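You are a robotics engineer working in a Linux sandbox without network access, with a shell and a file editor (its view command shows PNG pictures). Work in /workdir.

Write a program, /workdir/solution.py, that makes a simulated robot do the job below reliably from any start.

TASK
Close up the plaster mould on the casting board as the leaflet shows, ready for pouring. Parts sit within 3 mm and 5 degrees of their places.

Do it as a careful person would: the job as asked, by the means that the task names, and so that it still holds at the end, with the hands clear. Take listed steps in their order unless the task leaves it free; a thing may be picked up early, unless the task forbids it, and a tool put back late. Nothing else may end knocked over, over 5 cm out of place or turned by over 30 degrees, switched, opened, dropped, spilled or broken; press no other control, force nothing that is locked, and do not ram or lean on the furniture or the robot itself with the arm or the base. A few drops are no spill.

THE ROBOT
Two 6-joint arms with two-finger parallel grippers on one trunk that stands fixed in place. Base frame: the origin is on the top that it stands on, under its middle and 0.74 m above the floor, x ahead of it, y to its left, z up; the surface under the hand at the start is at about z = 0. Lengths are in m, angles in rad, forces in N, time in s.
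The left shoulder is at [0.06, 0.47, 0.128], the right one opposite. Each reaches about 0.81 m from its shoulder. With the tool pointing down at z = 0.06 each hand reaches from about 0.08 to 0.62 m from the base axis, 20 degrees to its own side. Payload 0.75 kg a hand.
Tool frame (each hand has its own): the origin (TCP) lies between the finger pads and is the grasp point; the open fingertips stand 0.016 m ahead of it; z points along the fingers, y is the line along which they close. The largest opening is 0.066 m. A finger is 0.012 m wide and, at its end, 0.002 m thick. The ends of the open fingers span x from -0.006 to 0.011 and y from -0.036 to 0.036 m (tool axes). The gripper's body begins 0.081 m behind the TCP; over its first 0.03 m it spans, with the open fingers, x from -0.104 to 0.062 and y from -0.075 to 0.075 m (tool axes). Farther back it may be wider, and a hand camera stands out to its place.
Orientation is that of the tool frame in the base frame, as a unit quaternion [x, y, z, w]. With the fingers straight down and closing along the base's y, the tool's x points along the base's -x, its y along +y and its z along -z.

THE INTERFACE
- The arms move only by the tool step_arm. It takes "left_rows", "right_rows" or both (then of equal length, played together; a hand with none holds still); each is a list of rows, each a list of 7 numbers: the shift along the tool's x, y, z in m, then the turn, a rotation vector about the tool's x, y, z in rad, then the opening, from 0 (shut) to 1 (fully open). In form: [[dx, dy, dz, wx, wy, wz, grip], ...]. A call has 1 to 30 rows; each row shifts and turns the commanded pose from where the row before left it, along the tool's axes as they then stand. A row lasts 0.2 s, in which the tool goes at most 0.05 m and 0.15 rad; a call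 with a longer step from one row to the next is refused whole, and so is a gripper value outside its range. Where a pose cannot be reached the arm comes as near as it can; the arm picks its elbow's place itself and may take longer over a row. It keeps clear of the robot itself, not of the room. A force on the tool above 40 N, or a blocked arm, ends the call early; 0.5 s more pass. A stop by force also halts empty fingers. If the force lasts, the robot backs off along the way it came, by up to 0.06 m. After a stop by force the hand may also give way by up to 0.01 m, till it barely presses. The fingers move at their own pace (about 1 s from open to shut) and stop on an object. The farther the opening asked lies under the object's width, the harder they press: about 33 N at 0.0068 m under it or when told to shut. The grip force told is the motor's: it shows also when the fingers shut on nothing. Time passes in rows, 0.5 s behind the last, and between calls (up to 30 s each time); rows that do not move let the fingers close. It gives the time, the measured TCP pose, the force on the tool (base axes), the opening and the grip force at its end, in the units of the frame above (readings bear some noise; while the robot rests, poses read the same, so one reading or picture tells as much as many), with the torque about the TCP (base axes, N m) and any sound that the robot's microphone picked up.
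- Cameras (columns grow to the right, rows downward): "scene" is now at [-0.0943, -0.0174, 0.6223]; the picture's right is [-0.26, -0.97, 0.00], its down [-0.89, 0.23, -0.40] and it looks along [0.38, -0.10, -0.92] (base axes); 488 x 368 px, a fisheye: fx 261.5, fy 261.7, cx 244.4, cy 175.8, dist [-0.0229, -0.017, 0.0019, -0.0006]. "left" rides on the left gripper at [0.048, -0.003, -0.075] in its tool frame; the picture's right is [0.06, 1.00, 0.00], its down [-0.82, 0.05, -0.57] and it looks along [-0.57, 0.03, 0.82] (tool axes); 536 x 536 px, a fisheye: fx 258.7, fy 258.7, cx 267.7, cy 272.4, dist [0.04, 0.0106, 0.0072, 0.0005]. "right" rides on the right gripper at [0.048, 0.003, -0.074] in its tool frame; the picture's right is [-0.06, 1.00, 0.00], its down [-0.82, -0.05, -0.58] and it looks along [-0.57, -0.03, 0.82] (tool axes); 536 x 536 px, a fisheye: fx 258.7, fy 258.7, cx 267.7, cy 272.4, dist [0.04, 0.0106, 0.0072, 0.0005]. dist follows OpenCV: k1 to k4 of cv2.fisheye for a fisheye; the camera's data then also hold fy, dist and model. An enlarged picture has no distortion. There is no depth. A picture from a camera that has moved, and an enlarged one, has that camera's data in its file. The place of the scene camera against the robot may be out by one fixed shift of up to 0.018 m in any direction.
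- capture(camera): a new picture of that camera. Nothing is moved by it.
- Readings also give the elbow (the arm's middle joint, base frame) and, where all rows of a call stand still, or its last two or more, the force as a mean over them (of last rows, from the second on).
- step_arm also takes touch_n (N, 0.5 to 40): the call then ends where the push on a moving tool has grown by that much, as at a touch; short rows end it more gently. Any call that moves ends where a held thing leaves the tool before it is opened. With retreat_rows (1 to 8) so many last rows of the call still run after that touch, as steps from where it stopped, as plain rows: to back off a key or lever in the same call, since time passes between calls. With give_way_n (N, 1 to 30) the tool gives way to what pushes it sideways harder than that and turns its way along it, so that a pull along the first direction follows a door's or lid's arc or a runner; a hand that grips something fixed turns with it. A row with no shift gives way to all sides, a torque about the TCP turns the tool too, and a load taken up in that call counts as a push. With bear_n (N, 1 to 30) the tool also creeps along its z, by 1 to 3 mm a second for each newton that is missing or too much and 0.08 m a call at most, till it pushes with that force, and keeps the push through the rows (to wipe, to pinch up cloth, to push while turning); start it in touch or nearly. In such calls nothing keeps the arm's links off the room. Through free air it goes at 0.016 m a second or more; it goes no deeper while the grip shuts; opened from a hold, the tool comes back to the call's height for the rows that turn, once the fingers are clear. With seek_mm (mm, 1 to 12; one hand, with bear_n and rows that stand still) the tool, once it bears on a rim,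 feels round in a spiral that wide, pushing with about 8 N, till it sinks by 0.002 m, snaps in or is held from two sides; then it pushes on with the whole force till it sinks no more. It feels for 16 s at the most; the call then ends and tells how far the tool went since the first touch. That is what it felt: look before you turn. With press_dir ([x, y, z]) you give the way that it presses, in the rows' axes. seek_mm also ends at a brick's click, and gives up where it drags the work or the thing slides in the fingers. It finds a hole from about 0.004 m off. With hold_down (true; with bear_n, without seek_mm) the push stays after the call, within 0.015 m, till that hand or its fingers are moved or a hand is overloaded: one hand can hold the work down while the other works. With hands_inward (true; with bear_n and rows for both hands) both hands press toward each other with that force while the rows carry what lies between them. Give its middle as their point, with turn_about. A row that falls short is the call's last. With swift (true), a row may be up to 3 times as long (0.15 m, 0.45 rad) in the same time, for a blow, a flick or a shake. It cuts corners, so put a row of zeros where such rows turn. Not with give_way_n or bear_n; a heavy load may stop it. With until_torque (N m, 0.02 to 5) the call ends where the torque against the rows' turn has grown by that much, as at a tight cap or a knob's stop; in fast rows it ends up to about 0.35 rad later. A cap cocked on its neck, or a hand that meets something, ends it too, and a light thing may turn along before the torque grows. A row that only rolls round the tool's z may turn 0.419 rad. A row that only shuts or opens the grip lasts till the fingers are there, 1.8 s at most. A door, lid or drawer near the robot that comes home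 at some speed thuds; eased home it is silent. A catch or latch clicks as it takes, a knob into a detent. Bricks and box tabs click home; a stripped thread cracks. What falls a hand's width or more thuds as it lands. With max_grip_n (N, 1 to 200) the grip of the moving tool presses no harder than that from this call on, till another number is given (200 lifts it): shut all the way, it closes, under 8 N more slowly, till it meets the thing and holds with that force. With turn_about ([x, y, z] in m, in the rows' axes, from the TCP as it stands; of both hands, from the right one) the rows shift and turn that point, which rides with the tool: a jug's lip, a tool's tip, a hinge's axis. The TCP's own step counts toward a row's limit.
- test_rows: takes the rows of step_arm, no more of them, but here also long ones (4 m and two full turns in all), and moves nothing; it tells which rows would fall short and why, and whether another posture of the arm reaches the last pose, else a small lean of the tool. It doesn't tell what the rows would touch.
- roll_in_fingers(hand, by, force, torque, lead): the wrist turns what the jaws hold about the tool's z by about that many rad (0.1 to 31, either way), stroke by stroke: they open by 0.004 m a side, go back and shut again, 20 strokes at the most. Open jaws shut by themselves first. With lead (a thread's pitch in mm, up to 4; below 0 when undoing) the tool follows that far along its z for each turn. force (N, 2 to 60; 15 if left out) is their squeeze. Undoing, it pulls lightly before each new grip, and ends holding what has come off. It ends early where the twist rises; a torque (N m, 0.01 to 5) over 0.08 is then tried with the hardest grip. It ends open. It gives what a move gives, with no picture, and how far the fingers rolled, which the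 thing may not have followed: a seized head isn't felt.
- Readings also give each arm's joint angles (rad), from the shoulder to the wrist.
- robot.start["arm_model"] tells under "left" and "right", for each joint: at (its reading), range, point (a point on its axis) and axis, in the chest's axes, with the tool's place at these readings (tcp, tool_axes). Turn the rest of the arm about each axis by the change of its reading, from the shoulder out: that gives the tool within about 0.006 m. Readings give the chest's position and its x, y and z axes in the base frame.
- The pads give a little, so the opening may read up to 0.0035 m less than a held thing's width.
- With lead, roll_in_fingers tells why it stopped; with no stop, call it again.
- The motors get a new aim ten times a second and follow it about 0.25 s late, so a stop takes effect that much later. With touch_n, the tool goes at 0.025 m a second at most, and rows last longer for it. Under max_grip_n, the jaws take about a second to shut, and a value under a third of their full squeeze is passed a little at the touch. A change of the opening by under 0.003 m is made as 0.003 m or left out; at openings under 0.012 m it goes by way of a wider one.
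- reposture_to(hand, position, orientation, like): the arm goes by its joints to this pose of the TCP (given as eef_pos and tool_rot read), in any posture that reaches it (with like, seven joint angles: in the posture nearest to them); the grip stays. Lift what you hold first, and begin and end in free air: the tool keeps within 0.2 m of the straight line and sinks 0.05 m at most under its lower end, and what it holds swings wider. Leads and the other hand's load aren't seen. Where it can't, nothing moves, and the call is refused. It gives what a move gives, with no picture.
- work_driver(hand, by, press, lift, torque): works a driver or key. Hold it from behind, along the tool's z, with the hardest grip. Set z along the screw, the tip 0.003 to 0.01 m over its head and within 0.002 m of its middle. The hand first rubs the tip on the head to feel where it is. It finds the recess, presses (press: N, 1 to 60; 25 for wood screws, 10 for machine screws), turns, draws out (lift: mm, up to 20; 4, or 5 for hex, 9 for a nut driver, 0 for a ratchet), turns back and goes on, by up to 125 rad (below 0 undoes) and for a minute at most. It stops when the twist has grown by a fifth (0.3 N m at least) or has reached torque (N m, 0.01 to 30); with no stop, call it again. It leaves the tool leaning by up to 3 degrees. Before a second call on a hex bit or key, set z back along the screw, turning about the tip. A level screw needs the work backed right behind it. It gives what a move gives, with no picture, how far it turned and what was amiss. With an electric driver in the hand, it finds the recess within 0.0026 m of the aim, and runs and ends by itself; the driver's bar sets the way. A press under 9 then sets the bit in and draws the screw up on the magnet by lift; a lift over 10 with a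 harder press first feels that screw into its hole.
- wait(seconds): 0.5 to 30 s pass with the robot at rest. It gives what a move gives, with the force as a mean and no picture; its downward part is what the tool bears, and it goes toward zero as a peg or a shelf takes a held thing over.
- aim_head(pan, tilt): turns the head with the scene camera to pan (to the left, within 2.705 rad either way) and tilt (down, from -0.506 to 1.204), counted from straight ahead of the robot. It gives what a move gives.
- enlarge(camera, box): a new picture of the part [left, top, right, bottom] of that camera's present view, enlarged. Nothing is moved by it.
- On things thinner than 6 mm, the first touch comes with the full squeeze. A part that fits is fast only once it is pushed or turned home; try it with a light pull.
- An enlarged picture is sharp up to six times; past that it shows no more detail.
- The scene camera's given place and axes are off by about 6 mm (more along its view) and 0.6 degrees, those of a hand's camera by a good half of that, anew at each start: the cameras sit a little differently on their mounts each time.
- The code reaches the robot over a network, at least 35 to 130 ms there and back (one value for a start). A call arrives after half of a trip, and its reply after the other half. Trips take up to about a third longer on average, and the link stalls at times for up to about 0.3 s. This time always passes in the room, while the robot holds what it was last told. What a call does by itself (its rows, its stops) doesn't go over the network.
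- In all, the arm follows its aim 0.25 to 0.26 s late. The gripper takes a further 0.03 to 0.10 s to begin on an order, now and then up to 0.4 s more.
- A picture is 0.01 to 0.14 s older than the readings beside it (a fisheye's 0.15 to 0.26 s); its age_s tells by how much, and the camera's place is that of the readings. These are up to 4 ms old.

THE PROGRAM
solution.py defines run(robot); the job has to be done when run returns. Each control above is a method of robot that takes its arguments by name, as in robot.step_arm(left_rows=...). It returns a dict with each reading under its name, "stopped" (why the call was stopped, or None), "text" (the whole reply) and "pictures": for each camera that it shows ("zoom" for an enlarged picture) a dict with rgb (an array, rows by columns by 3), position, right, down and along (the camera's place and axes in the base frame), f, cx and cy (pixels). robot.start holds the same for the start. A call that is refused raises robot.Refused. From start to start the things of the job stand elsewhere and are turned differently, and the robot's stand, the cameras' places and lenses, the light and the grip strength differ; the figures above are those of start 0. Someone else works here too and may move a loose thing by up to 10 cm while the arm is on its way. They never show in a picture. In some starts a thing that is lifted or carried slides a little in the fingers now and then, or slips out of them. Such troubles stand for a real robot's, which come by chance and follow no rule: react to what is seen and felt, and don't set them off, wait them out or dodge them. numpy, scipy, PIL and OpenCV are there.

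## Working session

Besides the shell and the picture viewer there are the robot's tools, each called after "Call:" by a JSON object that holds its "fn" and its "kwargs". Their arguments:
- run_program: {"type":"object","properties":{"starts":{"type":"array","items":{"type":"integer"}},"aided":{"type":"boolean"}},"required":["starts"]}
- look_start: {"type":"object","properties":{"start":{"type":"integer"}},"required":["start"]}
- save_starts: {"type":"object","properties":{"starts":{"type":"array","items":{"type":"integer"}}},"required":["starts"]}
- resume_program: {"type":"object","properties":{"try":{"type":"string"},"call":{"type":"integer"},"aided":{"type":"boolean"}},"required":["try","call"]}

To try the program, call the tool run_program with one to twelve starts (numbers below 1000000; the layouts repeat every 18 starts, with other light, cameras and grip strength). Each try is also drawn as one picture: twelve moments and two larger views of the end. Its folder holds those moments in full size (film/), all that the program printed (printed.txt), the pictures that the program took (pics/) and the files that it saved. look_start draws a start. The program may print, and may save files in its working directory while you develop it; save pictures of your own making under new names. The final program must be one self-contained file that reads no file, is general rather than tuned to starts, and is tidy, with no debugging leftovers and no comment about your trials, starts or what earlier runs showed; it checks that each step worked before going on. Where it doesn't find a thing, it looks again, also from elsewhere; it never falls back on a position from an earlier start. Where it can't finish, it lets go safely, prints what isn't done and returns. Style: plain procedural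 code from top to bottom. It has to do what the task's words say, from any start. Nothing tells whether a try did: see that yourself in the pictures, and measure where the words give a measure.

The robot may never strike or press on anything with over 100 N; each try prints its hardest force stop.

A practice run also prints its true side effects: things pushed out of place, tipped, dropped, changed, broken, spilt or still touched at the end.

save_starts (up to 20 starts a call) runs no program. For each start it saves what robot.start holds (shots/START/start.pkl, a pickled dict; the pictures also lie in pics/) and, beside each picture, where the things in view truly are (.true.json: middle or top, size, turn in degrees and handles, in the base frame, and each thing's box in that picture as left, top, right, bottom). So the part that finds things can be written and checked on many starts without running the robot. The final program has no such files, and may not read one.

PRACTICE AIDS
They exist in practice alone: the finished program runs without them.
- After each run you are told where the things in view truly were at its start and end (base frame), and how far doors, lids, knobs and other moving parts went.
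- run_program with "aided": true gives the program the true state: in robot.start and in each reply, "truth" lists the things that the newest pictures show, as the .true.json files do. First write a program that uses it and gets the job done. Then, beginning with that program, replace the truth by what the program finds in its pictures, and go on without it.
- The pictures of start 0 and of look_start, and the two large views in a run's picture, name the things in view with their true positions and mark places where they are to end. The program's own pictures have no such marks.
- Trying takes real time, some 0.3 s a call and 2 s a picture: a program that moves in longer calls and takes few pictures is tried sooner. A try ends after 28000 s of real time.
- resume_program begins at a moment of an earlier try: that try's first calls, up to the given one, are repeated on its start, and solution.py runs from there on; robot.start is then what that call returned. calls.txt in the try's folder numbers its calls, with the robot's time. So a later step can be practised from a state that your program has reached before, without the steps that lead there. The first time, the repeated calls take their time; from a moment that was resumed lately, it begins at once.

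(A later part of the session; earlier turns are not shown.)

```bash
cd /workdir && cat src/20_vision.py src/30_kin.py
```

```text
# ---------------------------------------------------------------- pictures

def ramp(x, zero, one):
    return np.clip((x - zero) / (one - zero), 0, 1)


def make_view(picture):
    """A picture with its lens and the place of its camera as the robot reads it."""
    U, _, V = np.linalg.svd(np.array([picture["right"], picture["down"], picture["along"]], float).T)
    read = pose(picture["position"])
    read[:3, :3] = U @ V
    rgb = cv2.GaussianBlur(np.asarray(picture["rgb"], np.float32), (0, 0), 0.8)
    return SimpleNamespace(rgb=rgb, read=read, place=read, dist=picture.get("dist"), maps={},
                           focal=np.array([picture["f"], picture.get("fy", picture["f"])]),
                           centre=np.array([picture["cx"], picture["cy"]]) - 0.5, table=None)


def tints(rgb):
    logs = np.log(rgb + 6)
    return logs[..., 0] - logs[..., 1], logs[..., 2] - logs[..., 1]


def table_colour(view):
    """The blue of the table in this camera; all other colours are judged against it."""
    pixels = project(view, np.mgrid[0:0.4:0.01, -0.45:0.45:0.01, 0:1].reshape(3, -1).T)
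    colours = sample(view.rgb, pixels[in_picture(view, pixels)])
    u, v = tints(colours)
    return np.median(colours[v - u >= np.median(v - u)], axis=0)


def colour_map(view, colour):
    """How much each pixel looks like this material, from 0 to 1."""
    if colour not in view.maps:
        u, v = (tint - of_table for tint, of_table in zip(tints(view.rgb), tints(view.table)))
        bright = view.rgb.max(axis=2) / view.table.max()
        pale = np.maximum(ramp(u - v, 0.17, 0.29), ramp(view.rgb.min(axis=2) / view.table.max(), 1.3, 1.6))
        view.maps[colour] = {
            "wood": lambda: ramp(v, -0.36, -0.5) * ramp(u, 0.12, 0.25) * ramp(u, 0.8, 0.65),
            "red": lambda: ramp(u, 0.5, 0.75) * ramp(v, -0.62, -0.48) * ramp(bright, 0.4, 0.6),
            "green": lambda: ramp(u, -0.02, -0.18) * ramp(v, -0.15, -0.3),
            "white": lambda: pale * ramp(v, -0.55, -0.42) * ramp(u, 0.55, 0.42) * ramp(bright, 0.6, 1),
        }[colour]().astype(np.float32)
    return view.maps[colour]


def project(view, points):
    p = (points - view.place[:3, 3]) @ view.place[:3, :3]
    if view.dist is None:
        scale = 1 / np.maximum(p[..., 2], 1e-3)
    else:
        r = np.hypot(p[..., 0], p[..., 1]) + 1e-9
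        angle = np.minimum(np.arctan2(r, p[..., 2]), 1.6)
        scale = angle * np.polyval([*view.dist[::-1], 1], angle ** 2) / r
    return p[..., :2] * scale[..., None] * view.focal + view.centre


def in_picture(view, pixels):
    height, width = view.rgb.shape[:2]
    inside = (pixels > 3).all(axis=-1) & (pixels < [width - 4, height - 4]).all(axis=-1)
    if view.dist is not None:
        inside &= np.linalg.norm(pixels - view.centre, axis=-1) < 0.53 * width
    return inside


def sample(image, pixels):
    flat = pixels.reshape(-1, 2).astype(np.float32)
    padded = np.resize(flat, (-(-len(flat) // 512), 512, 2))
    values = cv2.remap(image, padded, None, cv2.INTER_LINEAR, borderMode=cv2.BORDER_REPLICATE)
    return values.reshape(-1, *image.shape[2:])[:len(flat)].reshape(*pixels.shape[:-1], *image.shape[2:])


def edge_pixels(view, points, ways):
    """Where edge points show, and the unit vector across the edge there."""
    pixels = project(view, points)
    along = project(view, points + 1e-4 * ways) - pixels
    along /= np.linalg.norm(along, axis=-1, keepdims=True) + 1e-12
    return pixels, along[..., ::-1] * [-1, 1]


def in_sight(points, eye, bodies):
    """Which points no body hides from the eye."""
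    seen = np.ones(len(points), bool)
    for shape, T in bodies:
        local = carried(inverse(T), points)
        ray = carried(inverse(T), eye) - local
        length = np.linalg.norm(ray, axis=1)
        ray /= length[:, None]
        nearest = ((shape.middle - local) * ray).sum(axis=1)
        chord = shape.radius ** 2 - ((shape.middle - local) ** 2).sum(axis=1) + nearest ** 2
        half = np.sqrt(np.maximum(chord, 0))
        first, last = np.maximum(nearest - half, 0.8 * MM), np.minimum(nearest + half, length - 0.008)
        test = np.flatnonzero(seen & (chord > 0) & (last > first))
        far = first[test, None] + (last - first)[test, None] * np.linspace(0, 1, 56) ** 1.5
        seen[test] = shape.off(local[test, None] + far[..., None] * ray[test, None]).min(axis=1) > -0.05 * MM
    return seen


def outline(view, bodies, hiders=()):
    """The edges of the bodies that this view shows: points and their directions."""
    eye, found = view.place[:3, 3], []
    for shape, T in bodies:
        edges, (x, y, _) = [shape.edges], carried(inverse(T), eye)
        for radius, low, high in shape.drums:
            spread = np.arccos(min(1, radius * MM / max(np.hypot(x, y), 1e-6)))
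            for a in np.arctan2(y, x) + np.array([spread, -spread]):
                rim = (radius * np.cos(a), radius * np.sin(a))
                edges.append(line((*rim, low), (*rim, high)))
        edges = np.vstack(edges)
        found.append(np.c_[carried(T, edges[:, :3]), edges[:, 3:] @ T[:3, :3].T])
    edges = np.vstack(found)
    edges = edges[in_picture(view, project(view, edges[:, :3]))]
    return edges[in_sight(edges[:, :3], eye, [*bodies, *hiders])]


def find_edges(view, pixels, across, reach):
    """Offset of the nearest clear edge across each model edge, and how clear it is (0 to 1)."""
    step = max(0.5, reach / 16)
    offsets = np.arange(-reach - 2 * step, reach + 2.01 * step, step)
    track = pixels[:, None] + offsets[:, None] * across[:, None]
    along = across[:, None, ::-1] * [1, -1]
    profile = sum(sample(view.rgb, track + k * along) for k in (-2, 0, 2)) / 3
    slope = np.linalg.norm(profile[:, 2:] - profile[:, :-2], axis=2) / (2 * step)
    inner, offsets = slope[:, 1:-1], offsets[2:-2]
    peaks = (inner >= slope[:, :-2]) & (inner > slope[:, 2:]) & (inner > 2)
    merit = peaks * np.sqrt(np.minimum(inner, 40)) * np.exp(-0.5 * (offsets / (0.6 * reach)) ** 2)
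    rows, best = np.arange(len(pixels)), merit.argmax(axis=1)
    a, b, c = (slope[rows, best + k] for k in range(3))
    fine = np.clip(0.5 * (a - c) / (a - 2 * b + c - 1e-9), -1, 1)
    return offsets[best] + step * fine, np.minimum(b / 12, 1) * (merit[rows, best] > 0)


def fit_edges(views, edges_in, pivot, spread, start=np.zeros(6), reaches=(6, 4, 3, 2.5, 2, 2)):
    """Move a model so that its edges lie on those of the views.

    edges_in(view, motion) gives the model's visible edges; spread is what is expected of each part
    of the step. Gives the motion, the share of edges found and how well the step is known."""
    step, prior = np.array(start, float), np.diag(1 / np.square(spread))
    for turn, reach in enumerate(reaches):
        motion = about_point(step, pivot)
        if turn in (0, len(reaches) // 2):
            models = [edges_in(view, motion) for view in views]
            models = [(carried(inverse(motion), e[:, :3]), e[:, 3:] @ motion[:3, :3]) for e in models]
        known, pull, hits, count = prior.copy(), -prior @ step, 0, 0
        for view, (points, ways) in zip(views, models):
            if not len(points):
                continue
            points = carried(motion, points)
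            pixels, across = edge_pixels(view, points, ways @ motion[:3, :3].T)
            offset, clear = find_edges(view, pixels, across, reach)
            rate = np.stack([((project(view, points + 1e-5 * e) - pixels) * across).sum(axis=1) / 1e-5
                             for e in np.eye(3)], axis=1)
            slack = 0.35 + 0.15 * MM * np.linalg.norm(rate, axis=1)
            weight = clear / (1 + (offset / np.maximum(0.3 * reach, slack)) ** 2) ** 2 / (3 * slack) ** 2
            J = np.c_[rate, np.cross(points - pivot - step[:3], rate)]
            known += J.T @ (J * weight[:, None])
            pull += J.T @ (weight * offset)
            hits += ((np.abs(offset) < 2 * slack) & (clear > 0.25)).sum()
            count += len(points)
        step += np.linalg.solve(known, pull)
    return SimpleNamespace(step=step, motion=about_point(step, pivot), share=hits / max(count, 1), hits=hits,
                           known=known)


def slopes(view, blur):
    if blur not in view.maps:
        soft = cv2.GaussianBlur(view.rgb, (0, 0), blur)
        dx, dy = cv2.Sobel(soft, -1, 1, 0) * blur / 8, cv2.Sobel(soft, -1, 0, 1) * blur / 8
        view.maps[blur] = np.dstack([(dx * dx).sum(axis=2), 2 * (dx * dy).sum(axis=2), (dy * dy).sum(axis=2)])
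    return view.maps[blur]


def likeness(view, edges, patches, turns, shifts, blur):
    """For many trial poses at once: how well edges and coloured patches match the view."""
    def place(points):
        return points @ turns.transpose(0, 2, 1) + shifts[:, None]
    pixels, n = edge_pixels(view, place(edges[:, :3]), edges[:, 3:] @ turns.transpose(0, 2, 1))
    s = sample(slopes(view, blur), pixels)
    across = s[..., 0] * n[..., 0] ** 2 + s[..., 1] * n[..., 0] * n[..., 1] + s[..., 2] * n[..., 1] ** 2
    clear = np.sqrt(np.maximum(across - 2 * (s[..., 0] + s[..., 2] - across), 0))
    merit = (clear / (clear + 10) * in_picture(view, pixels)).mean(axis=1)
    total = max(1, sum(len(points) for _, points in patches))
    for colour, points in patches:
        merit += 0.5 * sample(colour_map(view, colour), project(view, place(points))).sum(axis=1) / total
    return merit


def patches_of(view, bodies, hiders, most=120):
    """Points of the bodies that must show their colour in this view."""
    patches = []
    for shape, T in bodies:
        points = carried(T, shape.skin[:most])
        points = points[in_picture(view, project(view, points))]
        others = [body for body in (*bodies, *hiders) if body[1] is not T]
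        points = points[in_sight(points, view.place[:3, 3], others)]
        if len(points):
            patches.append((shape.colour, points))
    return patches


def colour_share(view, shape, T, hiders):
    """How much of the body shows its own colour."""
    patches = patches_of(view, [(shape, T)], hiders)
    return sample(colour_map(view, shape.colour), project(view, patches[0][1])).mean() if patches else 0


def search_pose(view, edges, patches, pivot, spread, rng):
    """A wide random search for the step that brings a model onto the view."""
    edges = edges[rng.permutation(len(edges))[:200]]
    distance = np.median(np.linalg.norm(edges[:, :3] - view.place[:3, 3], axis=1))
    lever = np.median(np.linalg.norm(edges[:, :3] - pivot, axis=1))
    width = view.focal[0] * max(max(spread[:3]), max(spread[3:]) * lever) / distance
    steps = rng.normal(size=(600, 6)) * spread
    steps[0] = 0
    for scale in (0.5, 0.35, 0.25, 0.18, 0.12, 0.08, 0.05, 0.03):
        blur = min((1, 2, 4, 7), key=lambda b: abs(b - 0.4 * scale * width))
        turns = Rotation.from_rotvec(steps[:, 3:]).as_matrix()
        merit = likeness(view, edges, patches, turns, pivot + steps[:, :3] - turns @ pivot, blur)
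        merit -= 0.004 * np.square(steps / spread).sum(axis=1)
        best = steps[np.argsort(-merit)[:16]]
        drift = rng.normal(size=(240, 16)) @ (best - best.mean(axis=0)) / 5
        steps = np.r_[best, best[rng.integers(16, size=240)] + drift + rng.normal(size=(240, 6)) * spread * scale / 2]
    return best[0]


def locate(views, bodies, hiders, pivot, spread, search=True, tries=1):
    """Fit the bodies, as one rigid group, to the views."""
    def edges_in(view, motion):
        return outline(view, [(shape, motion @ T) for shape, T in bodies], hiders)
    spread = np.array(spread, float)
    best = fit_edges(views, edges_in, pivot, spread)
    edges = outline(views[0], bodies, hiders)
    if search and len(edges) >= 10:
        patches = patches_of(views[0], bodies, hiders)
        for seed in range(tries):
            start = search_pose(views[0], edges, patches, pivot, spread, np.random.default_rng(seed))
            fit = fit_edges(views, edges_in, pivot, spread, start)
            if fit.share > best.share:
                best = fit
    return best



# ---------------------------------------------------------------- arm geometry

UPPER_ARM, FOREARM, HAND = 0.3059, 0.300, 0.1997
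ELBOW_SET = np.arctan2(0.06, 0.3)
INWARD_SWING = 1.343            # farther in, the shoulder meets its own stand
FULL_OPENING = 0.066
CHAIN_TO_TOOL = np.array([[0.0, 0, 1], [0, 1, 0], [-1, 0, 0]])
FINGERS_DOWN = np.diag([-1.0, 1, -1])


def elbow_at(arm, q):
    return arm.shoulder + UPPER_ARM * (about(2, q[..., 0]) @ about(1, q[..., 1] + ELBOW_SET))[..., 2]


def forward(arm, q):
    """The tool's pose at the joint angles q, as the robot reckons it."""
    fore = about(2, q[..., 0]) @ about(1, q[..., 1] + q[..., 2] - np.pi / 2)
    turn = fore @ about(0, q[..., 3]) @ about(1, q[..., 4]) @ about(0, q[..., 5]) @ CHAIN_TO_TOOL
    return joined(turn, elbow_at(arm, q) + FOREARM * fore[..., 0] + HAND * turn[..., 2])


def joints_for(arm, T):
    x, y, z = (T[..., :3, 3] - HAND * T[..., :3, 2] - arm.shoulder).T
    reach = np.sqrt(x * x + y * y + z * z)
    at_shoulder = np.arccos(np.clip((UPPER_ARM ** 2 + reach ** 2 - FOREARM ** 2) / (2 * UPPER_ARM * reach), -1, 1))
    bend = np.arccos(np.clip((reach ** 2 - UPPER_ARM ** 2 - FOREARM ** 2) / (2 * UPPER_ARM * FOREARM), -1, 1))
    q0, q1, q2 = np.arctan2(y, x), np.arctan2(np.hypot(x, y), z) - at_shoulder - ELBOW_SET, bend + ELBOW_SET
    R = about(1, np.pi / 2 - q1 - q2) @ about(2, -q0) @ T[..., :3, :3] @ CHAIN_TO_TOOL.T
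    return np.stack([q0, q1, q2, np.arctan2(R[..., 1, 0], -R[..., 2, 0]), np.arccos(np.clip(R[..., 0, 0], -1, 1)),
                     np.arctan2(R[..., 0, 1], R[..., 0, 2])], axis=-1)


def joint_room(arm, q):
    """Angle left before the nearest joint limit or a stretched joint, scaled to the swing's."""
    inward, q = -arm.side * q[..., 0], q.T
    return np.min([INWARD_SWING - inward, inward + 0.9, (q[1] + 1.7) / 2, (1.15 - q[1]) / 2, (q[2] - 0.6) / 3,
                   (3.0 - q[2]) / 2, (2.6 - abs(q[3])) / 2, (q[4] - 0.25) / 3, (2.15 - q[4]) / 2,
                   (2.95 - abs(q[5])) / 3], axis=0)


# An arm's errors are 18 numbers: the place of its foot, its joints' zeros and the place of its camera.
ERROR_SIZES = np.r_[[12 * MM] * 2, 4 * MM, [0.3 * DEG] * 2, 1 * DEG, [1.5 * DEG] * 3, [3 * DEG] * 3,
                    [3.5 * MM] * 3, [0.4 * DEG] * 3]


def tool_at(arm, q, errors):
    """Where the tool truly is when the joints read q."""
    return about_point(errors[:6], arm.shoulder) @ forward(arm, q + errors[6:12])


def eye_at(arm, q, errors):
    return tool_at(arm, q, errors) @ moved(arm.mount, errors[12:])


def joints_at(arm, T):
    """What the joints read when the tool truly is at T."""
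    return joints_for(arm, inverse(about_point(arm.errors[:6], arm.shoulder)) @ T) - arm.errors[6:12]


def tool_of(arm):
    return tool_at(arm, arm.q, arm.errors)
```

```bash
cd /workdir && cat src/40_move.py src/50_look.py
```

```text
# ---------------------------------------------------------------- moving an arm

JITTER = np.array([1.4, 2, 2.5, 4, 4, 5]) * 1e-3    # joint errors too small to be worth turning back for


def play(arm, q):
    """How far each joint's aim must lead before friction lets the joint follow."""
    reach = norm((backed(forward(arm, q), HAND)[:3, 3] - arm.shoulder)[:2])
    return np.array([5, 2 + 22 * reach, 7, 2.5, 1, 4.5]) * 1e-3


def take_readings(arm, reply):
    turn = Rotation.from_quat(reply[arm.name + "_tool_rot"]).as_matrix()
    arm.q, arm.width = joints_for(arm, joined(turn, reply[arm.name + "_eef_pos"])), reply[arm.name + "_width"]


def make_arm(start, name, side):
    shoulder = np.add(start["arm_model"][name]["point"][1], start["chest position"])
    arm = SimpleNamespace(name=name, side=side, shoulder=shoulder, errors=np.zeros(18),
                          sag=np.zeros(6), slack=np.zeros(6), held=None, grip=None, table=None,
                          measured=False, parked=False)
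    take_readings(arm, start)
    arm.aim, arm.opening = arm.q, min(arm.width, FULL_OPENING)
    arm.mount = inverse(forward(arm, arm.q)) @ make_view(start["pictures"][name]).read
    return arm


def send(cell, arm, aims):
    """Lead the arm's aim through these joint angles, one row each."""
    poses = forward(arm, np.array([arm.aim, *aims]))
    rows = [[*map(float, row), arm.opening / FULL_OPENING] for row in gap(np.eye(4), inverse(poses[:-1]) @ poses[1:])]
    arm.parked = False
    for first in range(0, len(rows), 30):
        reply = cell.robot.step_arm(**{arm.name + "_rows": rows[first:first + 30]})
        arm.aim = aims[:first + 30][-1]
        take_readings(arm, reply)
        if arm.held:
            cell.things[arm.held] = tool_of(arm) @ arm.grip
        if reply["stopped"] or "out of reach" in reply["text"]:
            arm.aim, arm.sag, arm.slack = arm.q, np.zeros(6), np.zeros(6)
            note("HALT", reply["stopped"], [l for l in reply["text"].split("\n") if "reach" in l or "stopped" in l])  #DEV
            raise Setback(f"the {arm.name} arm was stopped: {reply['stopped'] or 'out of reach'}")


def follow(cell, arm, poses):
    """Send the tool through these true poses in free air, and learn from where it ends."""
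    aims, start, last = [], arm.q, arm.q
    for q in joints_at(arm, poses):
        moving = np.abs(q - last) > JITTER
        arm.slack, last = np.where(moving, np.sign(q - last) * play(arm, q), arm.slack), np.where(moving, q, last)
        aims.append(q + arm.sag + arm.slack)
    send(cell, arm, aims)
    trace(arm, start, q)  #DEV
    arm.sag = arm.sag + (q - arm.q) * (0.9 if np.abs(arm.q - start).max() > 0.08 else 0.6)


def go_straight(cell, arm, T, stride=0.012):
    step = gap(tool_of(arm), T)
    n = 1 + int(max(norm(step[:3]) / stride, norm(step[3:]) / 0.07))
    follow(cell, arm, moved(tool_of(arm), np.outer(np.arange(1, n + 1) / n, step)))


def nudge(cell, arm, shift, trend):
    """Shift the tool a little, as part of a move by trend.

    The arm follows shifts finely and turns coarsely, so the aim turns only when a big joint has to turn back."""
    change, later = (joints_at(arm, pose(by) @ tool_of(arm)) - arm.q for by in (shift, trend))
    big, start = np.arange(6) < 3, arm.q
    turning = big & (change * arm.slack <= 0) & (change * later > 0) & (np.abs(later) > JITTER)
    slack = np.where(turning, np.sign(change) * play(arm, arm.q), arm.slack)
    aim = arm.aim + slack - arm.slack
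    wrist = backed(forward(arm, aim + change * big * (change * slack > 0)), HAND)[:3, 3]
    arm.slack = slack
    send(cell, arm, [joints_for(arm, backed(joined(forward(arm, aim)[:3, :3], wrist), -HAND))])
    trace(arm, start, start + change)  #DEV
    return turning.any()


def ease(cell, arm, first, last, stride, steer=True):
    """Take the held part, or else the tool, along a line in short steps till it is at the end or is held back.

    Unless steered it is left to whatever guides it. Gives how far short of the end it is."""
    def here():
        return tool_of(arm) @ arm.grip if arm.held else tool_of(arm)
    if steer and norm(gap(here(), first)[3:]) > 0.7 * DEG:
        go_straight(cell, arm, first @ inverse(here()) @ tool_of(arm))
    way, lag = gap(first, last)[:3] / norm(gap(first, last)[:3]), 0
    for _ in range(40):
        before = gap(here(), last)[:3]
        if before @ way < 0.4 * MM or lag > 4.5 * MM:
            break
        aside, ahead = (before - (before @ way) * way) * steer, np.clip(before @ way, 0.8 * MM, stride)
        turned = nudge(cell, arm, ahead * way + 0.7 * aside, (before @ way) * way + aside)
        done = (before - gap(here(), last)[:3]) @ way
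        lag = lag / 2 if done > 0.7 * ahead else lag + (ahead - done) * (0.5 if turned else 1)
        if lag < MM and steer:
            arm.sag = arm.aim - arm.q - arm.slack
        note("ease", int(steer), int(turned), fmt(gap(last, here())), round(lag * 1000, 1), cell_force(arm))  #DEV
    return gap(here(), last)[:3] @ way


def relax(cell, arm):
    """Stop pushing: aim at where the tool is."""
    arm.slack = np.zeros(6)
    send(cell, arm, [arm.q + arm.sag])


def set_opening(cell, arm, opening):
    if opening != arm.opening:
        arm.opening = opening
        send(cell, arm, [arm.aim] * 2)


# ---------------------------------------------------------------- keeping clear

def clearances(cell, arm, poses, opening, spare=(), grip=None):
    """Room round the hand, the forearm and a held part at each tool pose: to firm things, to all others."""
    def placed(points, poses):
        return points @ poses[:, :3, :3].transpose(0, 2, 1) + poses[:, None, :3, 3]
    hand, q = HAND_POINTS + np.multiply.outer(opening, np.outer(HAND_SIDES, (0, 0.5, 0))), joints_at(arm, poses)
    loose = (off_keep_out(*np.moveaxis(placed(hand, forward(arm, q)), -1, 0) / MM) * MM - HAND_RADII).min(axis=1)
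    load = np.zeros((0, 3)) if grip is None else carried(grip, shape_of(arm.held).skin[:150])
    wrists = backed(poses, HAND)[:, None, :3, 3]
    forearms = wrists + (elbow_at(arm, q)[:, None] - wrists) * np.linspace(0.1, 0.6, 5)[:, None]
    points = np.hstack([placed(hand, poses), placed(load, poses), forearms])
    radii = np.r_[HAND_RADII + 0.05 * (0.016 - HAND_POINTS[:, 2]), [MM] * len(load), [0.045] * 5]
    firm = (points[..., 2] - radii).min(axis=1)
    for name, T in cell.things.items():
        if name in spare or name == arm.held:
            continue
        shape = shape_of(name)
        near = norm(points - carried(T, shape.middle)) < shape.radius + radii + 0.05
        room = np.full(near.shape, 0.1)
        room[near] = shape.off(carried(inverse(T), points[near])) - np.broadcast_to(radii, near.shape)[near]
        if name == "board" or name in cell.seated:
            firm = np.minimum(firm, room.min(axis=1))
        else:
            loose = np.minimum(loose, room.min(axis=1))
    return firm, loose


def station(arm, T):
    """A tool pose as wrist place, yaw and lean: lines between such keep a held part upright and in reach."""
    q, turn = joints_for(arm, T), T[:3, :3] @ FINGERS_DOWN
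    yaw = q[0] - q[5] + wrapped(yaw_of(turn) - q[0] + q[5])
    lean = Rotation.from_matrix(about(2, -yaw) @ turn).as_rotvec()
    return np.r_[backed(T, HAND)[:3, 3], yaw, lean[:2]]


def poses_at(stations):
    leans = Rotation.from_rotvec(np.c_[stations[:, 4:], np.zeros(len(stations))]).as_matrix()
    return backed(joined(about(2, stations[:, 3]) @ leans @ FINGERS_DOWN, stations[:, :3]), -HAND)


def leg(a, b, stride):
    """Tool poses along the line between two stations."""
    change = b - a
    n = 1 + int(max((norm(change[:3]) + HAND * norm(change[4:])) / stride, norm(change[3:]) / (4 * stride)))
    return poses_at(a + np.outer(np.arange(1, n + 1) / n, change))


def routes(a, b, low):
    """Ways from station a to b, the short ones first; with a load (low) also the low ones."""
    rng, found = np.random.default_rng(0), [[a, b]]
    tops = poses_at(np.array([a, b]))[:, 2, 3]
    for k in range(400):
        height, share = rng.uniform(tops.min(), max(0.24, tops.max())), rng.uniform(0.15, 0.85)
        first, last = (np.r_[c[:2], c[2] + max(height - top, 0), c[3:]] for c, top in zip((a, b), tops))
        middle = first + np.r_[[share] * 3, [rng.uniform(0, 1)] * 3] * (last - first)
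        middle[:2] += rng.normal(size=2) * 0.07
        first, last = (c + rng.choice([0, 0, 0.5]) * (middle - c) * [1, 1, 0, 1, 1, 1] for c in (first, last))
        found.append([a, first, last, b] if k < 30 else [a, first, middle, last, b])

    def cost(route):
        way = poses_at(np.array(route))[:, :3, 3]
        heights = (way[1:, 2] + way[:-1, 2]) / 2
        return norm(np.diff(way, axis=0)) @ (1 + low * 25 * heights) + 0.02 * len(route)
    return sorted(found, key=cost)


def travel(cell, arm, T, margin=0.016, leeway=0.006):
    """Go to T by a way that keeps this margin to everything known, less the leeway if need be."""
    def room(poses):
        return np.minimum(*clearances(cell, arm, poses, max(arm.width, arm.opening), grip=arm.grip))
    ends = np.array([tool_of(arm), T])
    at_ends, reach = room(ends), min(0.025, joint_room(arm, joints_at(arm, ends)).min() - 0.005)
    best, least = None, np.inf
    for route in routes(station(arm, ends[0]), station(arm, T), arm.held is not None):
        poses = np.vstack([leg(a, b, 0.012) for a, b in zip(route, route[1:])])
        if joint_room(arm, joints_at(arm, poses)).min() < reach:
            continue
        allowed = at_ends - MM + 0.2 * norm(poses[:, None, :3, 3] - ends[:, :3, 3])
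        lack = (np.minimum(allowed.min(axis=1), margin) - room(poses)).max()
        if lack < least:
            best, least = route, lack
        if lack <= 0:
            break
    note("travel", arm.name, None if best is None else len(best), round(least * 1000, 1), (at_ends * 1000).round(1))  #DEV
    if least > leeway:
        raise Setback(f"no clear way for the {arm.name} arm")
    for a, b in zip(best, best[1:]):
        if norm(b - a) > MM:
            follow(cell, arm, leg(station(arm, tool_of(arm)), b, 0.015 if arm.held else 0.022))


def parking_place(arm):
    return joined(FINGERS_DOWN, (0.29, 0.47 * arm.side, 0.25))


def park(cell, arm):
    if not arm.parked:
        travel(cell, arm, parking_place(arm), 0.03, 0.04)
        arm.parked = True


# ---------------------------------------------------------------- the head camera

LEVEL = np.array([1, 1, 0.3, 0.3, 0.3, 1])       # what a thing that stands on the table is free to do


def bodies_of(cell, names):
    return [(shape_of(name), cell.things[name]) for name in names]


def others_of(cell, names):
    return bodies_of(cell, [name for name in cell.things if name not in (*names, "stand", "leaflet")])


def overview(cell):
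    view = make_view(cell.robot.capture(camera="scene")["pictures"]["scene"])
    view.place = cell.head_error @ view.read
    view.table = table_colour(view)
    return view


def close_up(cell, whole, spot, reach):
    """An enlarged view of the table round this spot."""
    pixels = project(whole, spot + reach * np.r_[whole.place[:3, :2].T, -whole.place[:3, :2].T])
    box = np.clip([pixels.min(axis=0), pixels.max(axis=0)], 0, whole.rgb.shape[1::-1])
    view = make_view(cell.robot.enlarge(camera="scene", box=[int(b) for b in box.ravel()])["pictures"]["zoom"])
    view.place, view.table = cell.head_error @ view.read, whole.table
    return view


def blobs(cell, whole, colour):
    """Middles of the patches of this colour on the table that no known thing accounts for, large ones first."""
    step = 3 * MM
    table = np.dstack([*np.mgrid[-0.06:0.6:step, -0.58:0.58:step]])
    table = np.dstack([table, np.full(table.shape[:2], 0.015)])
    free = colour_map(whole, colour).copy()
    for name, T in cell.things.items():
        if name != "stand" and (name == "leaflet" or colour == "white" and shape_of(name).colour in ("white", "wood")):
            pixels = project(whole, carried(T, shape_of(name).edges[:, :3])).astype(np.int32)
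            cv2.fillConvexPoly(free, cv2.convexHull(pixels), 0)
    mask = cv2.morphologyEx((sample(free, project(whole, table)) > 0.5).astype(np.uint8), cv2.MORPH_OPEN, np.ones((2, 2)))
    _, _, sizes, middles = cv2.connectedComponentsWithStats(mask)
    return [table[round(middles[k, 1]), round(middles[k, 0])] for k in 1 + np.argsort(-sizes[1:, 4])
            if sizes[k, 4] * step ** 2 > 7e-4]


def best_stance(view, shape, spot, reach, hiders):
    """The upright pose near the spot in which the shape looks most like the view."""
    shifts = np.c_[np.mgrid[-1:1:17j, -1:1:17j].reshape(2, -1).T * reach, np.zeros(17 * 17)]
    turns, best, most = np.tile(np.eye(3), (len(shifts), 1, 1)), None, -1
    for yaw in shape.yaws:
        T = upright(*spot[:2], 0, yaw) @ pose(-shape.middle * [1, 1, 0])
        edges = outline(view, [(shape, T)], hiders)
        if len(edges) >= 10:
            patches = [(shape.colour, carried(T, shape.skin[:60]))]
            merit = likeness(view, edges[::1 + len(edges) // 100], patches, turns, shifts, 4)
            if merit.max() > most:
                best, most = pose(shifts[merit.argmax()]) @ T, merit.max()
    return best


def recognise(cell, view, name, spot, reach, freedom=LEVEL):
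    """Pose of the named thing near the spot, and how well it explains the view (0 to 1)."""
    shape, hiders = shape_of(name), others_of(cell, [name])
    T = best_stance(view, shape, spot, reach, hiders)
    if T is None:
        return None, 0
    spread = np.r_[[reach / 8] * 2, 0.012, [0.6 * DEG] * 2, 1e-5 if shape.round else 5 * DEG] * freedom
    fit = locate([view], [(shape, T)], hiders, carried(T, shape.middle), spread)
    T = fit.motion @ T
    note("recognise", name, T[:2, 3], round(fit.share, 2), round(colour_share(view, shape, T, hiders), 2))  #DEV
    return T, fit.share * min(1, colour_share(view, shape, T, hiders) / 0.6)


def find_board(cell):
    """Find the board, and take the head camera's height and tilt from how it looks."""
    whole = overview(cell)
    for spot in blobs(cell, whole, "wood")[:3]:
        T, merit = recognise(cell, close_up(cell, whole, spot, 0.16), "board", spot, 0.04, np.ones(6))
        if merit > 0.6:
            cell.things["board"] = upright(*T[:2, 3], 0, yaw_of(T))
            cell.head_error = cell.things["board"] @ inverse(T) @ cell.head_error
            return


def find_leaflet(cell):
    whole = overview(cell)
    for spot in blobs(cell, whole, "white")[:2]:
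        T, merit = recognise(cell, whole, "leaflet", spot, 0.12, np.ones(6))
        if merit > 0.3:
            cell.things["leaflet"] = upright(*T[:2, 3], 0, yaw_of(T))
            return


def still_there(cell, whole, name):
    shape, T, hiders = shape_of(name), cell.things[name], others_of(cell, [name])
    fit = locate([whole], [(shape, T)], hiders, carried(T, shape.middle), np.r_[[3 * MM] * 3, [DEG] * 3], search=False)
    note("still", name, round(fit.share, 2), fit.hits, round(colour_share(whole, shape, T, hiders), 2), fmt(fit.step))  #DEV
    return fit.share * min(1, colour_share(whole, shape, T, hiders) / 0.6) > 0.45 and norm(fit.step[:2]) < 4 * MM


def find_things(cell, names):
    """Look over the table for the named things: whether they are still there, and where else."""
    whole, refused = overview(cell), []
    for name in [name for name in names if name in cell.things and not still_there(cell, whole, name)]:
        del cell.things[name]
    for colour in ("red", "green", "white"):
        while True:
            missing = [name for name in names if name not in cell.things and shape_of(name).colour == colour]
            spots = [s for s in blobs(cell, whole, colour) if all(norm(s - other) > 0.015 for other in refused)]
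            if not missing or not spots:
                break
            view = close_up(cell, whole, spots[0], 0.1)
            kinds = {name.split()[-1]: name for name in reversed(missing)}
            found = {name: recognise(cell, view, name, spots[0], 0.036) for name in kinds.values()}
            name = max(found, key=lambda name: found[name][1])
            if found[name][1] > 0.6:
                T = found[name][0]
                cell.things[name] = upright(*T[:2, 3], 0, yaw_of(T))
            else:
                refused.append(spots[0])


# ---------------------------------------------------------------- the hand cameras

def look(cell, arm):
    take_readings(arm, cell.robot.wait(seconds=0.5))
    view = make_view(cell.robot.capture(camera=arm.name)["pictures"][arm.name])
    view.place, view.table = eye_at(arm, arm.q, arm.errors), arm.table
    view.fingers = (finger_shape(arm.width), tool_of(arm))
    if arm.held:
        cell.things[arm.held] = tool_of(arm) @ arm.grip
    return view


def sight(cell, view, names, shift, turn, pivot=None, tries=1):
    """Fit the named things to a hand's view as one group, allowing about this much shift and turn."""
    bodies = bodies_of(cell, names)
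    pivot = carried(bodies[0][1], bodies[0][0].middle) if pivot is None else pivot
    spread = np.r_[np.ones(3) * shift, np.ones(3) * turn]
    if len(names) == 1 and bodies[0][0].round:
        spread[5] = 1e-5
    fit = locate([view], bodies, [*others_of(cell, names), view.fingers], pivot, spread, tries=tries)
    show(cell, view, names, fit)  #DEV
    return fit


def sight_fingertips(cell, arm, opening):
    """Where the camera sits on the hand, from how the fingertips look, and the weights of that sighting."""
    set_opening(cell, arm, opening)
    arm.table = table_colour(look(cell, arm))
    view = make_view(cell.robot.enlarge(camera=arm.name, box=[140, 180, 400, 440])["pictures"]["zoom"])
    view.place = arm.mount
    fit = locate([view], [(fingertip_shape(arm.width), np.eye(4))], [], arm.mount[:3, 3], ERROR_SIZES[12:], tries=4)
    note("fingertips", round(fit.share, 2), fmt(gap(arm.mount, inverse(fit.motion) @ arm.mount)))  #DEV
    return inverse(fit.motion) @ arm.mount, weights_of(fit.known, 0.3 * MM, 0.15 * DEG) * (fit.share > 0.7)


def weights_of(known, shift, turn):
    """Weights for the misfit of a sighting, which is trusted no better than to this shift and turn."""
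    return np.linalg.cholesky(inverse(inverse(known) + np.diag([shift ** 2] * 3 + [turn ** 2] * 3))).T


def viewpoints(cell, arm, count):
    """Safe tool poses, as unlike as can be, from which the hand's camera sees the board."""
    rng, board = np.random.default_rng(1), cell.things["board"][:3, 3]
    places = board + rng.uniform((-0.03, -0.03, 0.15), (0.15, 0.3, 0.21), (3000, 3)) * [1, arm.side, 1]
    leans = Rotation.from_rotvec(rng.uniform(-0.5, 0.5, (3000, 3)) * [1, 1, 0]).as_matrix()
    poses = joined(leans @ about(2, rng.uniform(-np.pi, np.pi, 3000)) @ FINGERS_DOWN, places)
    ray = (inverse(poses @ arm.mount) @ np.r_[board, 1])[:, :3]
    ray /= norm(ray)[:, None]
    poses = poses[(joint_room(arm, joints_for(arm, poses)) > 0.12) & (ray[:, 2] > 0.85) & (ray[:, 1] < 0.05)]
    poses = poses[np.minimum(*clearances(cell, arm, poses, FULL_OPENING)) > 0.045]
    q = joints_for(arm, poses) * [3, 2, 2, 1.5, 1.5, 0.5]
    chosen = [np.argmin(norm(poses[:, :3, 3] - board))]
    while len(chosen) < count:
        chosen.append(np.argmax(norm(q[:, None] - q[chosen]).min(axis=1)))
    return poses[[chosen[0], *sorted(chosen[1:], key=lambda k: q[k, 5])]]


def measure_arm(cell, arm):
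    """Work out the arm's errors from how the fingertips and the board look to its camera."""
    mounts = [sight_fingertips(cell, arm, opening) for opening in (FULL_OPENING / 2, FULL_OPENING)]
    angles, eyes, weights = [], [], []

    def misfit(errors):
        seen = np.array(weights) @ gap(np.array(eyes), eye_at(arm, np.array(angles), errors))[..., None]
        on_hand = [weight @ gap(mount, moved(arm.mount, errors[12:])) for mount, weight in mounts]
        return np.concatenate([errors / ERROR_SIZES, *on_hand, seen.ravel()])
    for T in viewpoints(cell, arm, 9):
        travel(cell, arm, T, 0.035, 0.014)
        view = look(cell, arm)
        doubt = 1 if len(eyes) < 3 else 0.4
        fit = sight(cell, view, ["board"], 15 * MM * doubt, 3 * DEG * doubt, view.place[:3, 3], tries=3)
        if fit.share > 0.6 and fit.hits > 100:
            angles.append(arm.q)
            eyes.append(inverse(fit.motion) @ view.place)
            weights.append(weights_of(fit.known, 0.4 * MM, 0.12 * DEG))
            arm.errors = least_squares(misfit, arm.errors, x_scale=ERROR_SIZES, loss="soft_l1", f_scale=2).x
    note("errors", arm.name, fmt(arm.errors[:6]), (arm.errors[6:12] / DEG).round(2), fmt(arm.errors[12:]), misfit(arm.errors)[18:].std().round(2))  #DEV
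    if len(eyes) < 5:
        raise Setback(f"the {arm.name} hand's camera does not make out the board")
    arm.measured = True
```

```bash
cd /workdir && cat src/60_plan.py
```

```text
# ---------------------------------------------------------------- where parts go and how to hold them

PARTS = ("foot", "left half", "right half", "frame", "collar", "sieve")
BOARD_TOP = 12 * MM
SEAT_HEIGHTS = {"foot": 0, "half": 0, "frame": 40, "collar": 72, "sieve": 90}     # mm over the board's top
SEAT_DEPTHS = {"foot": 9.4, "half": 9.4, "frame": 38, "collar": 6, "sieve": 8}      # mm that it sinks into its guide
RUN_IN = 0.03           # a half comes down between the rails this far out, then slides in over the foot piece
STAND_OFF = 0.055
HOVER = 0.022


def kind_of(name):
    return name.split()[-1]


def make_holds(*families):
    """Tool poses on a part. A family gives the opening, the spot pinched with the lowest fingertip's height (mm),
    the directions of closing, the leans about that direction (degrees) and how much it is disliked."""
    holds = []
    for opening, (x, y, tip), headings, leans, cost in families:
        for heading in np.array(headings) * DEG:
            for lean in np.array(leans) * DEG:
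                turn = about(2, heading) @ about(1, lean) @ FINGERS_DOWN
                pinch = np.array([x, y, tip + 7 * np.cos(lean) + 5.5 * abs(np.sin(lean))])
                holds.append((joined(turn, (pinch - turn @ [2.5, 0, 9]) * MM), opening * MM,
                              cost + 1.2 * lean ** 2 + 0.1 * (lean < 0)))
    return SimpleNamespace(**dict(zip(("poses", "openings", "costs"), map(np.array, zip(*holds)))))


def by_the_wall(radius, tip):
    """Holds with one finger inside a ring, for where there is no room to span it."""
    return [(26, (-radius * np.sin(a * DEG), radius * np.cos(a * DEG), tip), (a, a + 180), LEANS[3:-3], 1.5)
            for a in ALL_ROUND]


ALL_ROUND, LEANS = range(0, 360, 15), (-52, -45, -37, -28, -18, -9, 0, 9, 18, 28, 37, 45, 52)
HOLDS = {
    "foot": make_holds((66, (0, 0, 3.5), ALL_ROUND, LEANS, 0)),
    "collar": make_holds((66, (0, 0, 10), ALL_ROUND, LEANS, 0), *by_the_wall(23.7, 13)),
    "sieve": make_holds((66, (0, 0, 13), ALL_ROUND, LEANS, 0), *by_the_wall(24.5, 20)),
    "half": make_holds((52, (29.5, 0, 60), (90, 270), range(-24, 25, 4), 0),
                       *[(52, (18, y, 52), (90, 270), range(-60, 61, 6), 1) for y in (-35, 35)]),
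    "frame": make_holds(*[(42, (x, 0, 2.5), (0, 180), range(-56, 57, 4), 0) for x in (-61, 61)],
                        *[(32, (0, y, 2.5), (0, 180), LEANS, 0.3) for y in (-49.6, 49.6)],
                        *[(32, (x, y, 2.5), (90, 270), LEANS, 0.5) for x in (-41.6, 41.6) for y in (-28, 28)]),
}


def seats_for(cell, name):
    """All poses in which the part sits right, on the parts that are already there."""
    kind, board = kind_of(name), cell.things["board"]
    below = {"frame": ("left half", "right half"), "collar": ("left half", "right half"), "sieve": ("collar",)}
    middle = np.mean([cell.things[other][:2, 3] for other in below.get(kind, ("board",)) if other in cell.seated]
                     or [board[:2, 3]], axis=0)
    yaws = {"left half": [90], "right half": [-90], "frame": [90, -90]}.get(name, ALL_ROUND)
    return upright(*middle, BOARD_TOP + SEAT_HEIGHTS[kind] * MM, yaw_of(board) + np.array(yaws) * DEG)


def way_in(name):
    """From a seat to where the part's way into it begins."""
    return pose((RUN_IN * (kind_of(name) == "half"), 0, SEAT_DEPTHS[kind_of(name)] * MM))


def holds_for(arm, name):
    if arm.held == name:
        return SimpleNamespace(poses=inverse(arm.grip)[None], openings=np.array([arm.span]), costs=np.zeros(1))
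    return HOLDS[kind_of(name)]


def merits(cell, arm, name, places, lead=np.eye(4), wanted=True):
    """How good each hold is with the part at each of these places; minus infinity where it cannot be used."""
    holds = holds_for(arm, name)
    at, over = (T[:, None] @ holds.poses for T in (places, raised(places @ lead, HOVER)))
    merit, able = np.full(at.shape[:2], -np.inf), np.ones(at.shape[:2], bool) & wanted
    stages = [at, backed(at, STAND_OFF / 2), backed(at, STAND_OFF), over]
    room = np.zeros(able.shape)
    room[able] = np.min([joint_room(arm, joints_at(arm, T[able])) for T in stages], axis=0)
    able &= room > 0.035
    if able.any():
        openings = np.broadcast_to(holds.openings, able.shape)[able]
        firm, loose = np.min([clearances(cell, arm, T[able], openings, [name]) for T in stages], axis=0)
        good = np.minimum(room[able] / 0.11, 1) + np.minimum(loose / 0.02, 1)
        for mishap in cell.mishaps:
            apart = gap(mishap, at[able])
            good -= 0.5 * ((norm(apart[:, :3]) < 0.07) & (norm(apart[:, 3:]) < 20 * DEG))
        merit[able] = np.where((firm > 0.5 * MM) & (loose > 4 * MM), good, -np.inf)
    return merit - holds.costs


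def make_move(arm, name, hold, place, merit):
    holds = HOLDS[kind_of(name)]
    return SimpleNamespace(arm=arm, name=name, hold=holds.poses[hold], opening=holds.openings[hold], place=place,
                           merit=merit)


def direct_move(cell, name):
    """The best way to take the part from where it is to its seat in one go."""
    seats, moves = seats_for(cell, name), []
    for arm in cell.arms:
        here = merits(cell, arm, name, cell.things[name][None])
        total = here + merits(cell, arm, name, seats, way_in(name), np.isfinite(here))
        seat, hold = np.unravel_index(total.argmax(), total.shape)
        moves.append(make_move(arm, name, hold, seats[seat], total.max()))
    return max(moves, key=lambda move: move.merit)


def free_spots(cell, name):
    """Spots on the table with room for the part whichever way it is turned, the nearest first."""
    shape = shape_of(name)
    spots = np.mgrid[0.1:0.37:0.03, -0.39:0.4:0.03, 0.01:0.011].reshape(3, -1).T
    reach = norm((shape.skin - shape.middle)[:, :2]).max()
    rim = spots[:, None] + np.vstack([arc(r / MM, 0)[:, :3] for r in (reach, reach / 2)])
    room = np.min([shape_of(other).off(carried(inverse(T), rim * [1, 1, 0] + 5 * MM * UP)).min(axis=1)
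                   for other, T in cell.things.items() if other != name], axis=0)
    spots = spots[room > 0.008]
    return spots[np.argsort(norm(spots - cell.things[name][:3, 3]))]


def move_aside(cell, name, away_from=None):
    """The best way to put the part elsewhere on the table, where it can be held as its seat needs."""
    shape, seats = shape_of(name), seats_for(cell, name)
    here = [merits(cell, arm, name, cell.things[name][None]) for arm in cell.arms]
    best = make_move(None, name, 0, None, -np.inf)
    if not np.isfinite(here).any():
        return best
    there = [merits(cell, arm, name, seats, way_in(name)).max(axis=0) for arm in cell.arms]
    spots = [spot for spot in free_spots(cell, name) if away_from is None or norm(spot - away_from) > 0.17]
    for count, spot in enumerate(spots):
        if count >= 16 and np.isfinite(best.merit):
            break
        yaws = np.array(ALL_ROUND[::2]) * DEG if shape.round else shape.yaws[::2]
        places = upright(*spot[:2], 0, yaws) @ pose(-shape.middle * [1, 1, 0])
        onward = np.max([b + merits(cell, arm, name, places[:1] if shape.round else places, wanted=np.isfinite(b))
                         for arm, b in zip(cell.arms, there)], axis=(0, 2))
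        for arm, a in zip(cell.arms, here):
            total = a + merits(cell, arm, name, places, wanted=a > a.max() - 1) + onward[:, None]
            total -= 2 * norm(spot - cell.things[name][:3, 3])
            place, hold = np.unravel_index(total.argmax(), total.shape)
            if total.max() > best.merit:
                best = make_move(arm, name, hold, places[place], total.max())
    return best


def resting_place(cell, arm):
    """A place on the table nearby where the arm can put down what it holds."""
    shape = shape_of(arm.held)
    for spot in free_spots(cell, arm.held):
        places = upright(*spot[:2], 0, np.array(ALL_ROUND) * DEG) @ pose(-shape.middle * [1, 1, 0])
        merit = merits(cell, arm, arm.held, places)[:, 0]
        if merit.max() > 1.5:
            return places[merit.argmax()]
    raise Setback(f"there is no room to put the {arm.held} down")


def in_the_way(cell, name):
    """The loose parts that keep every hold off this one."""
    middle, rest = cell.things[name][:3, 3], SimpleNamespace(**{**vars(cell), "things": dict(cell.things)})
    near = [other for other in PARTS if other in cell.things and other not in (name, *cell.seated)
            and norm(cell.things[other][:3, 3] - middle) < 0.17]
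    near.sort(key=lambda other: norm(cell.things[other][:3, 3] - middle))
    for count, other in enumerate(near):
        del rest.things[other]
        if any(np.isfinite(merits(rest, arm, name, cell.things[name][None])).any() for arm in cell.arms):
            return near[count::-1]
    return []


def next_move(cell):
    """What to move next, and whether to its seat: the part whose turn it is, or one that is in its way."""
    name = PARTS[len(cell.seated)]
    if name not in cell.things:
        raise Setback(f"the {name} is not to be seen")
    move = direct_move(cell, name)
    if move.merit > 1:
        return move, True
    aside = move_aside(cell, name)
    if np.isfinite(move.merit) and aside.merit < move.merit + 3.5:
        return move, True
    for other in [] if np.isfinite(aside.merit) else in_the_way(cell, name):
        if not np.isfinite(aside.merit):
            aside = move_aside(cell, other, cell.things[name][:3, 3])
    if not np.isfinite(aside.merit):
        raise Setback(f"the {name} is out of reach")
    return aside, False
```

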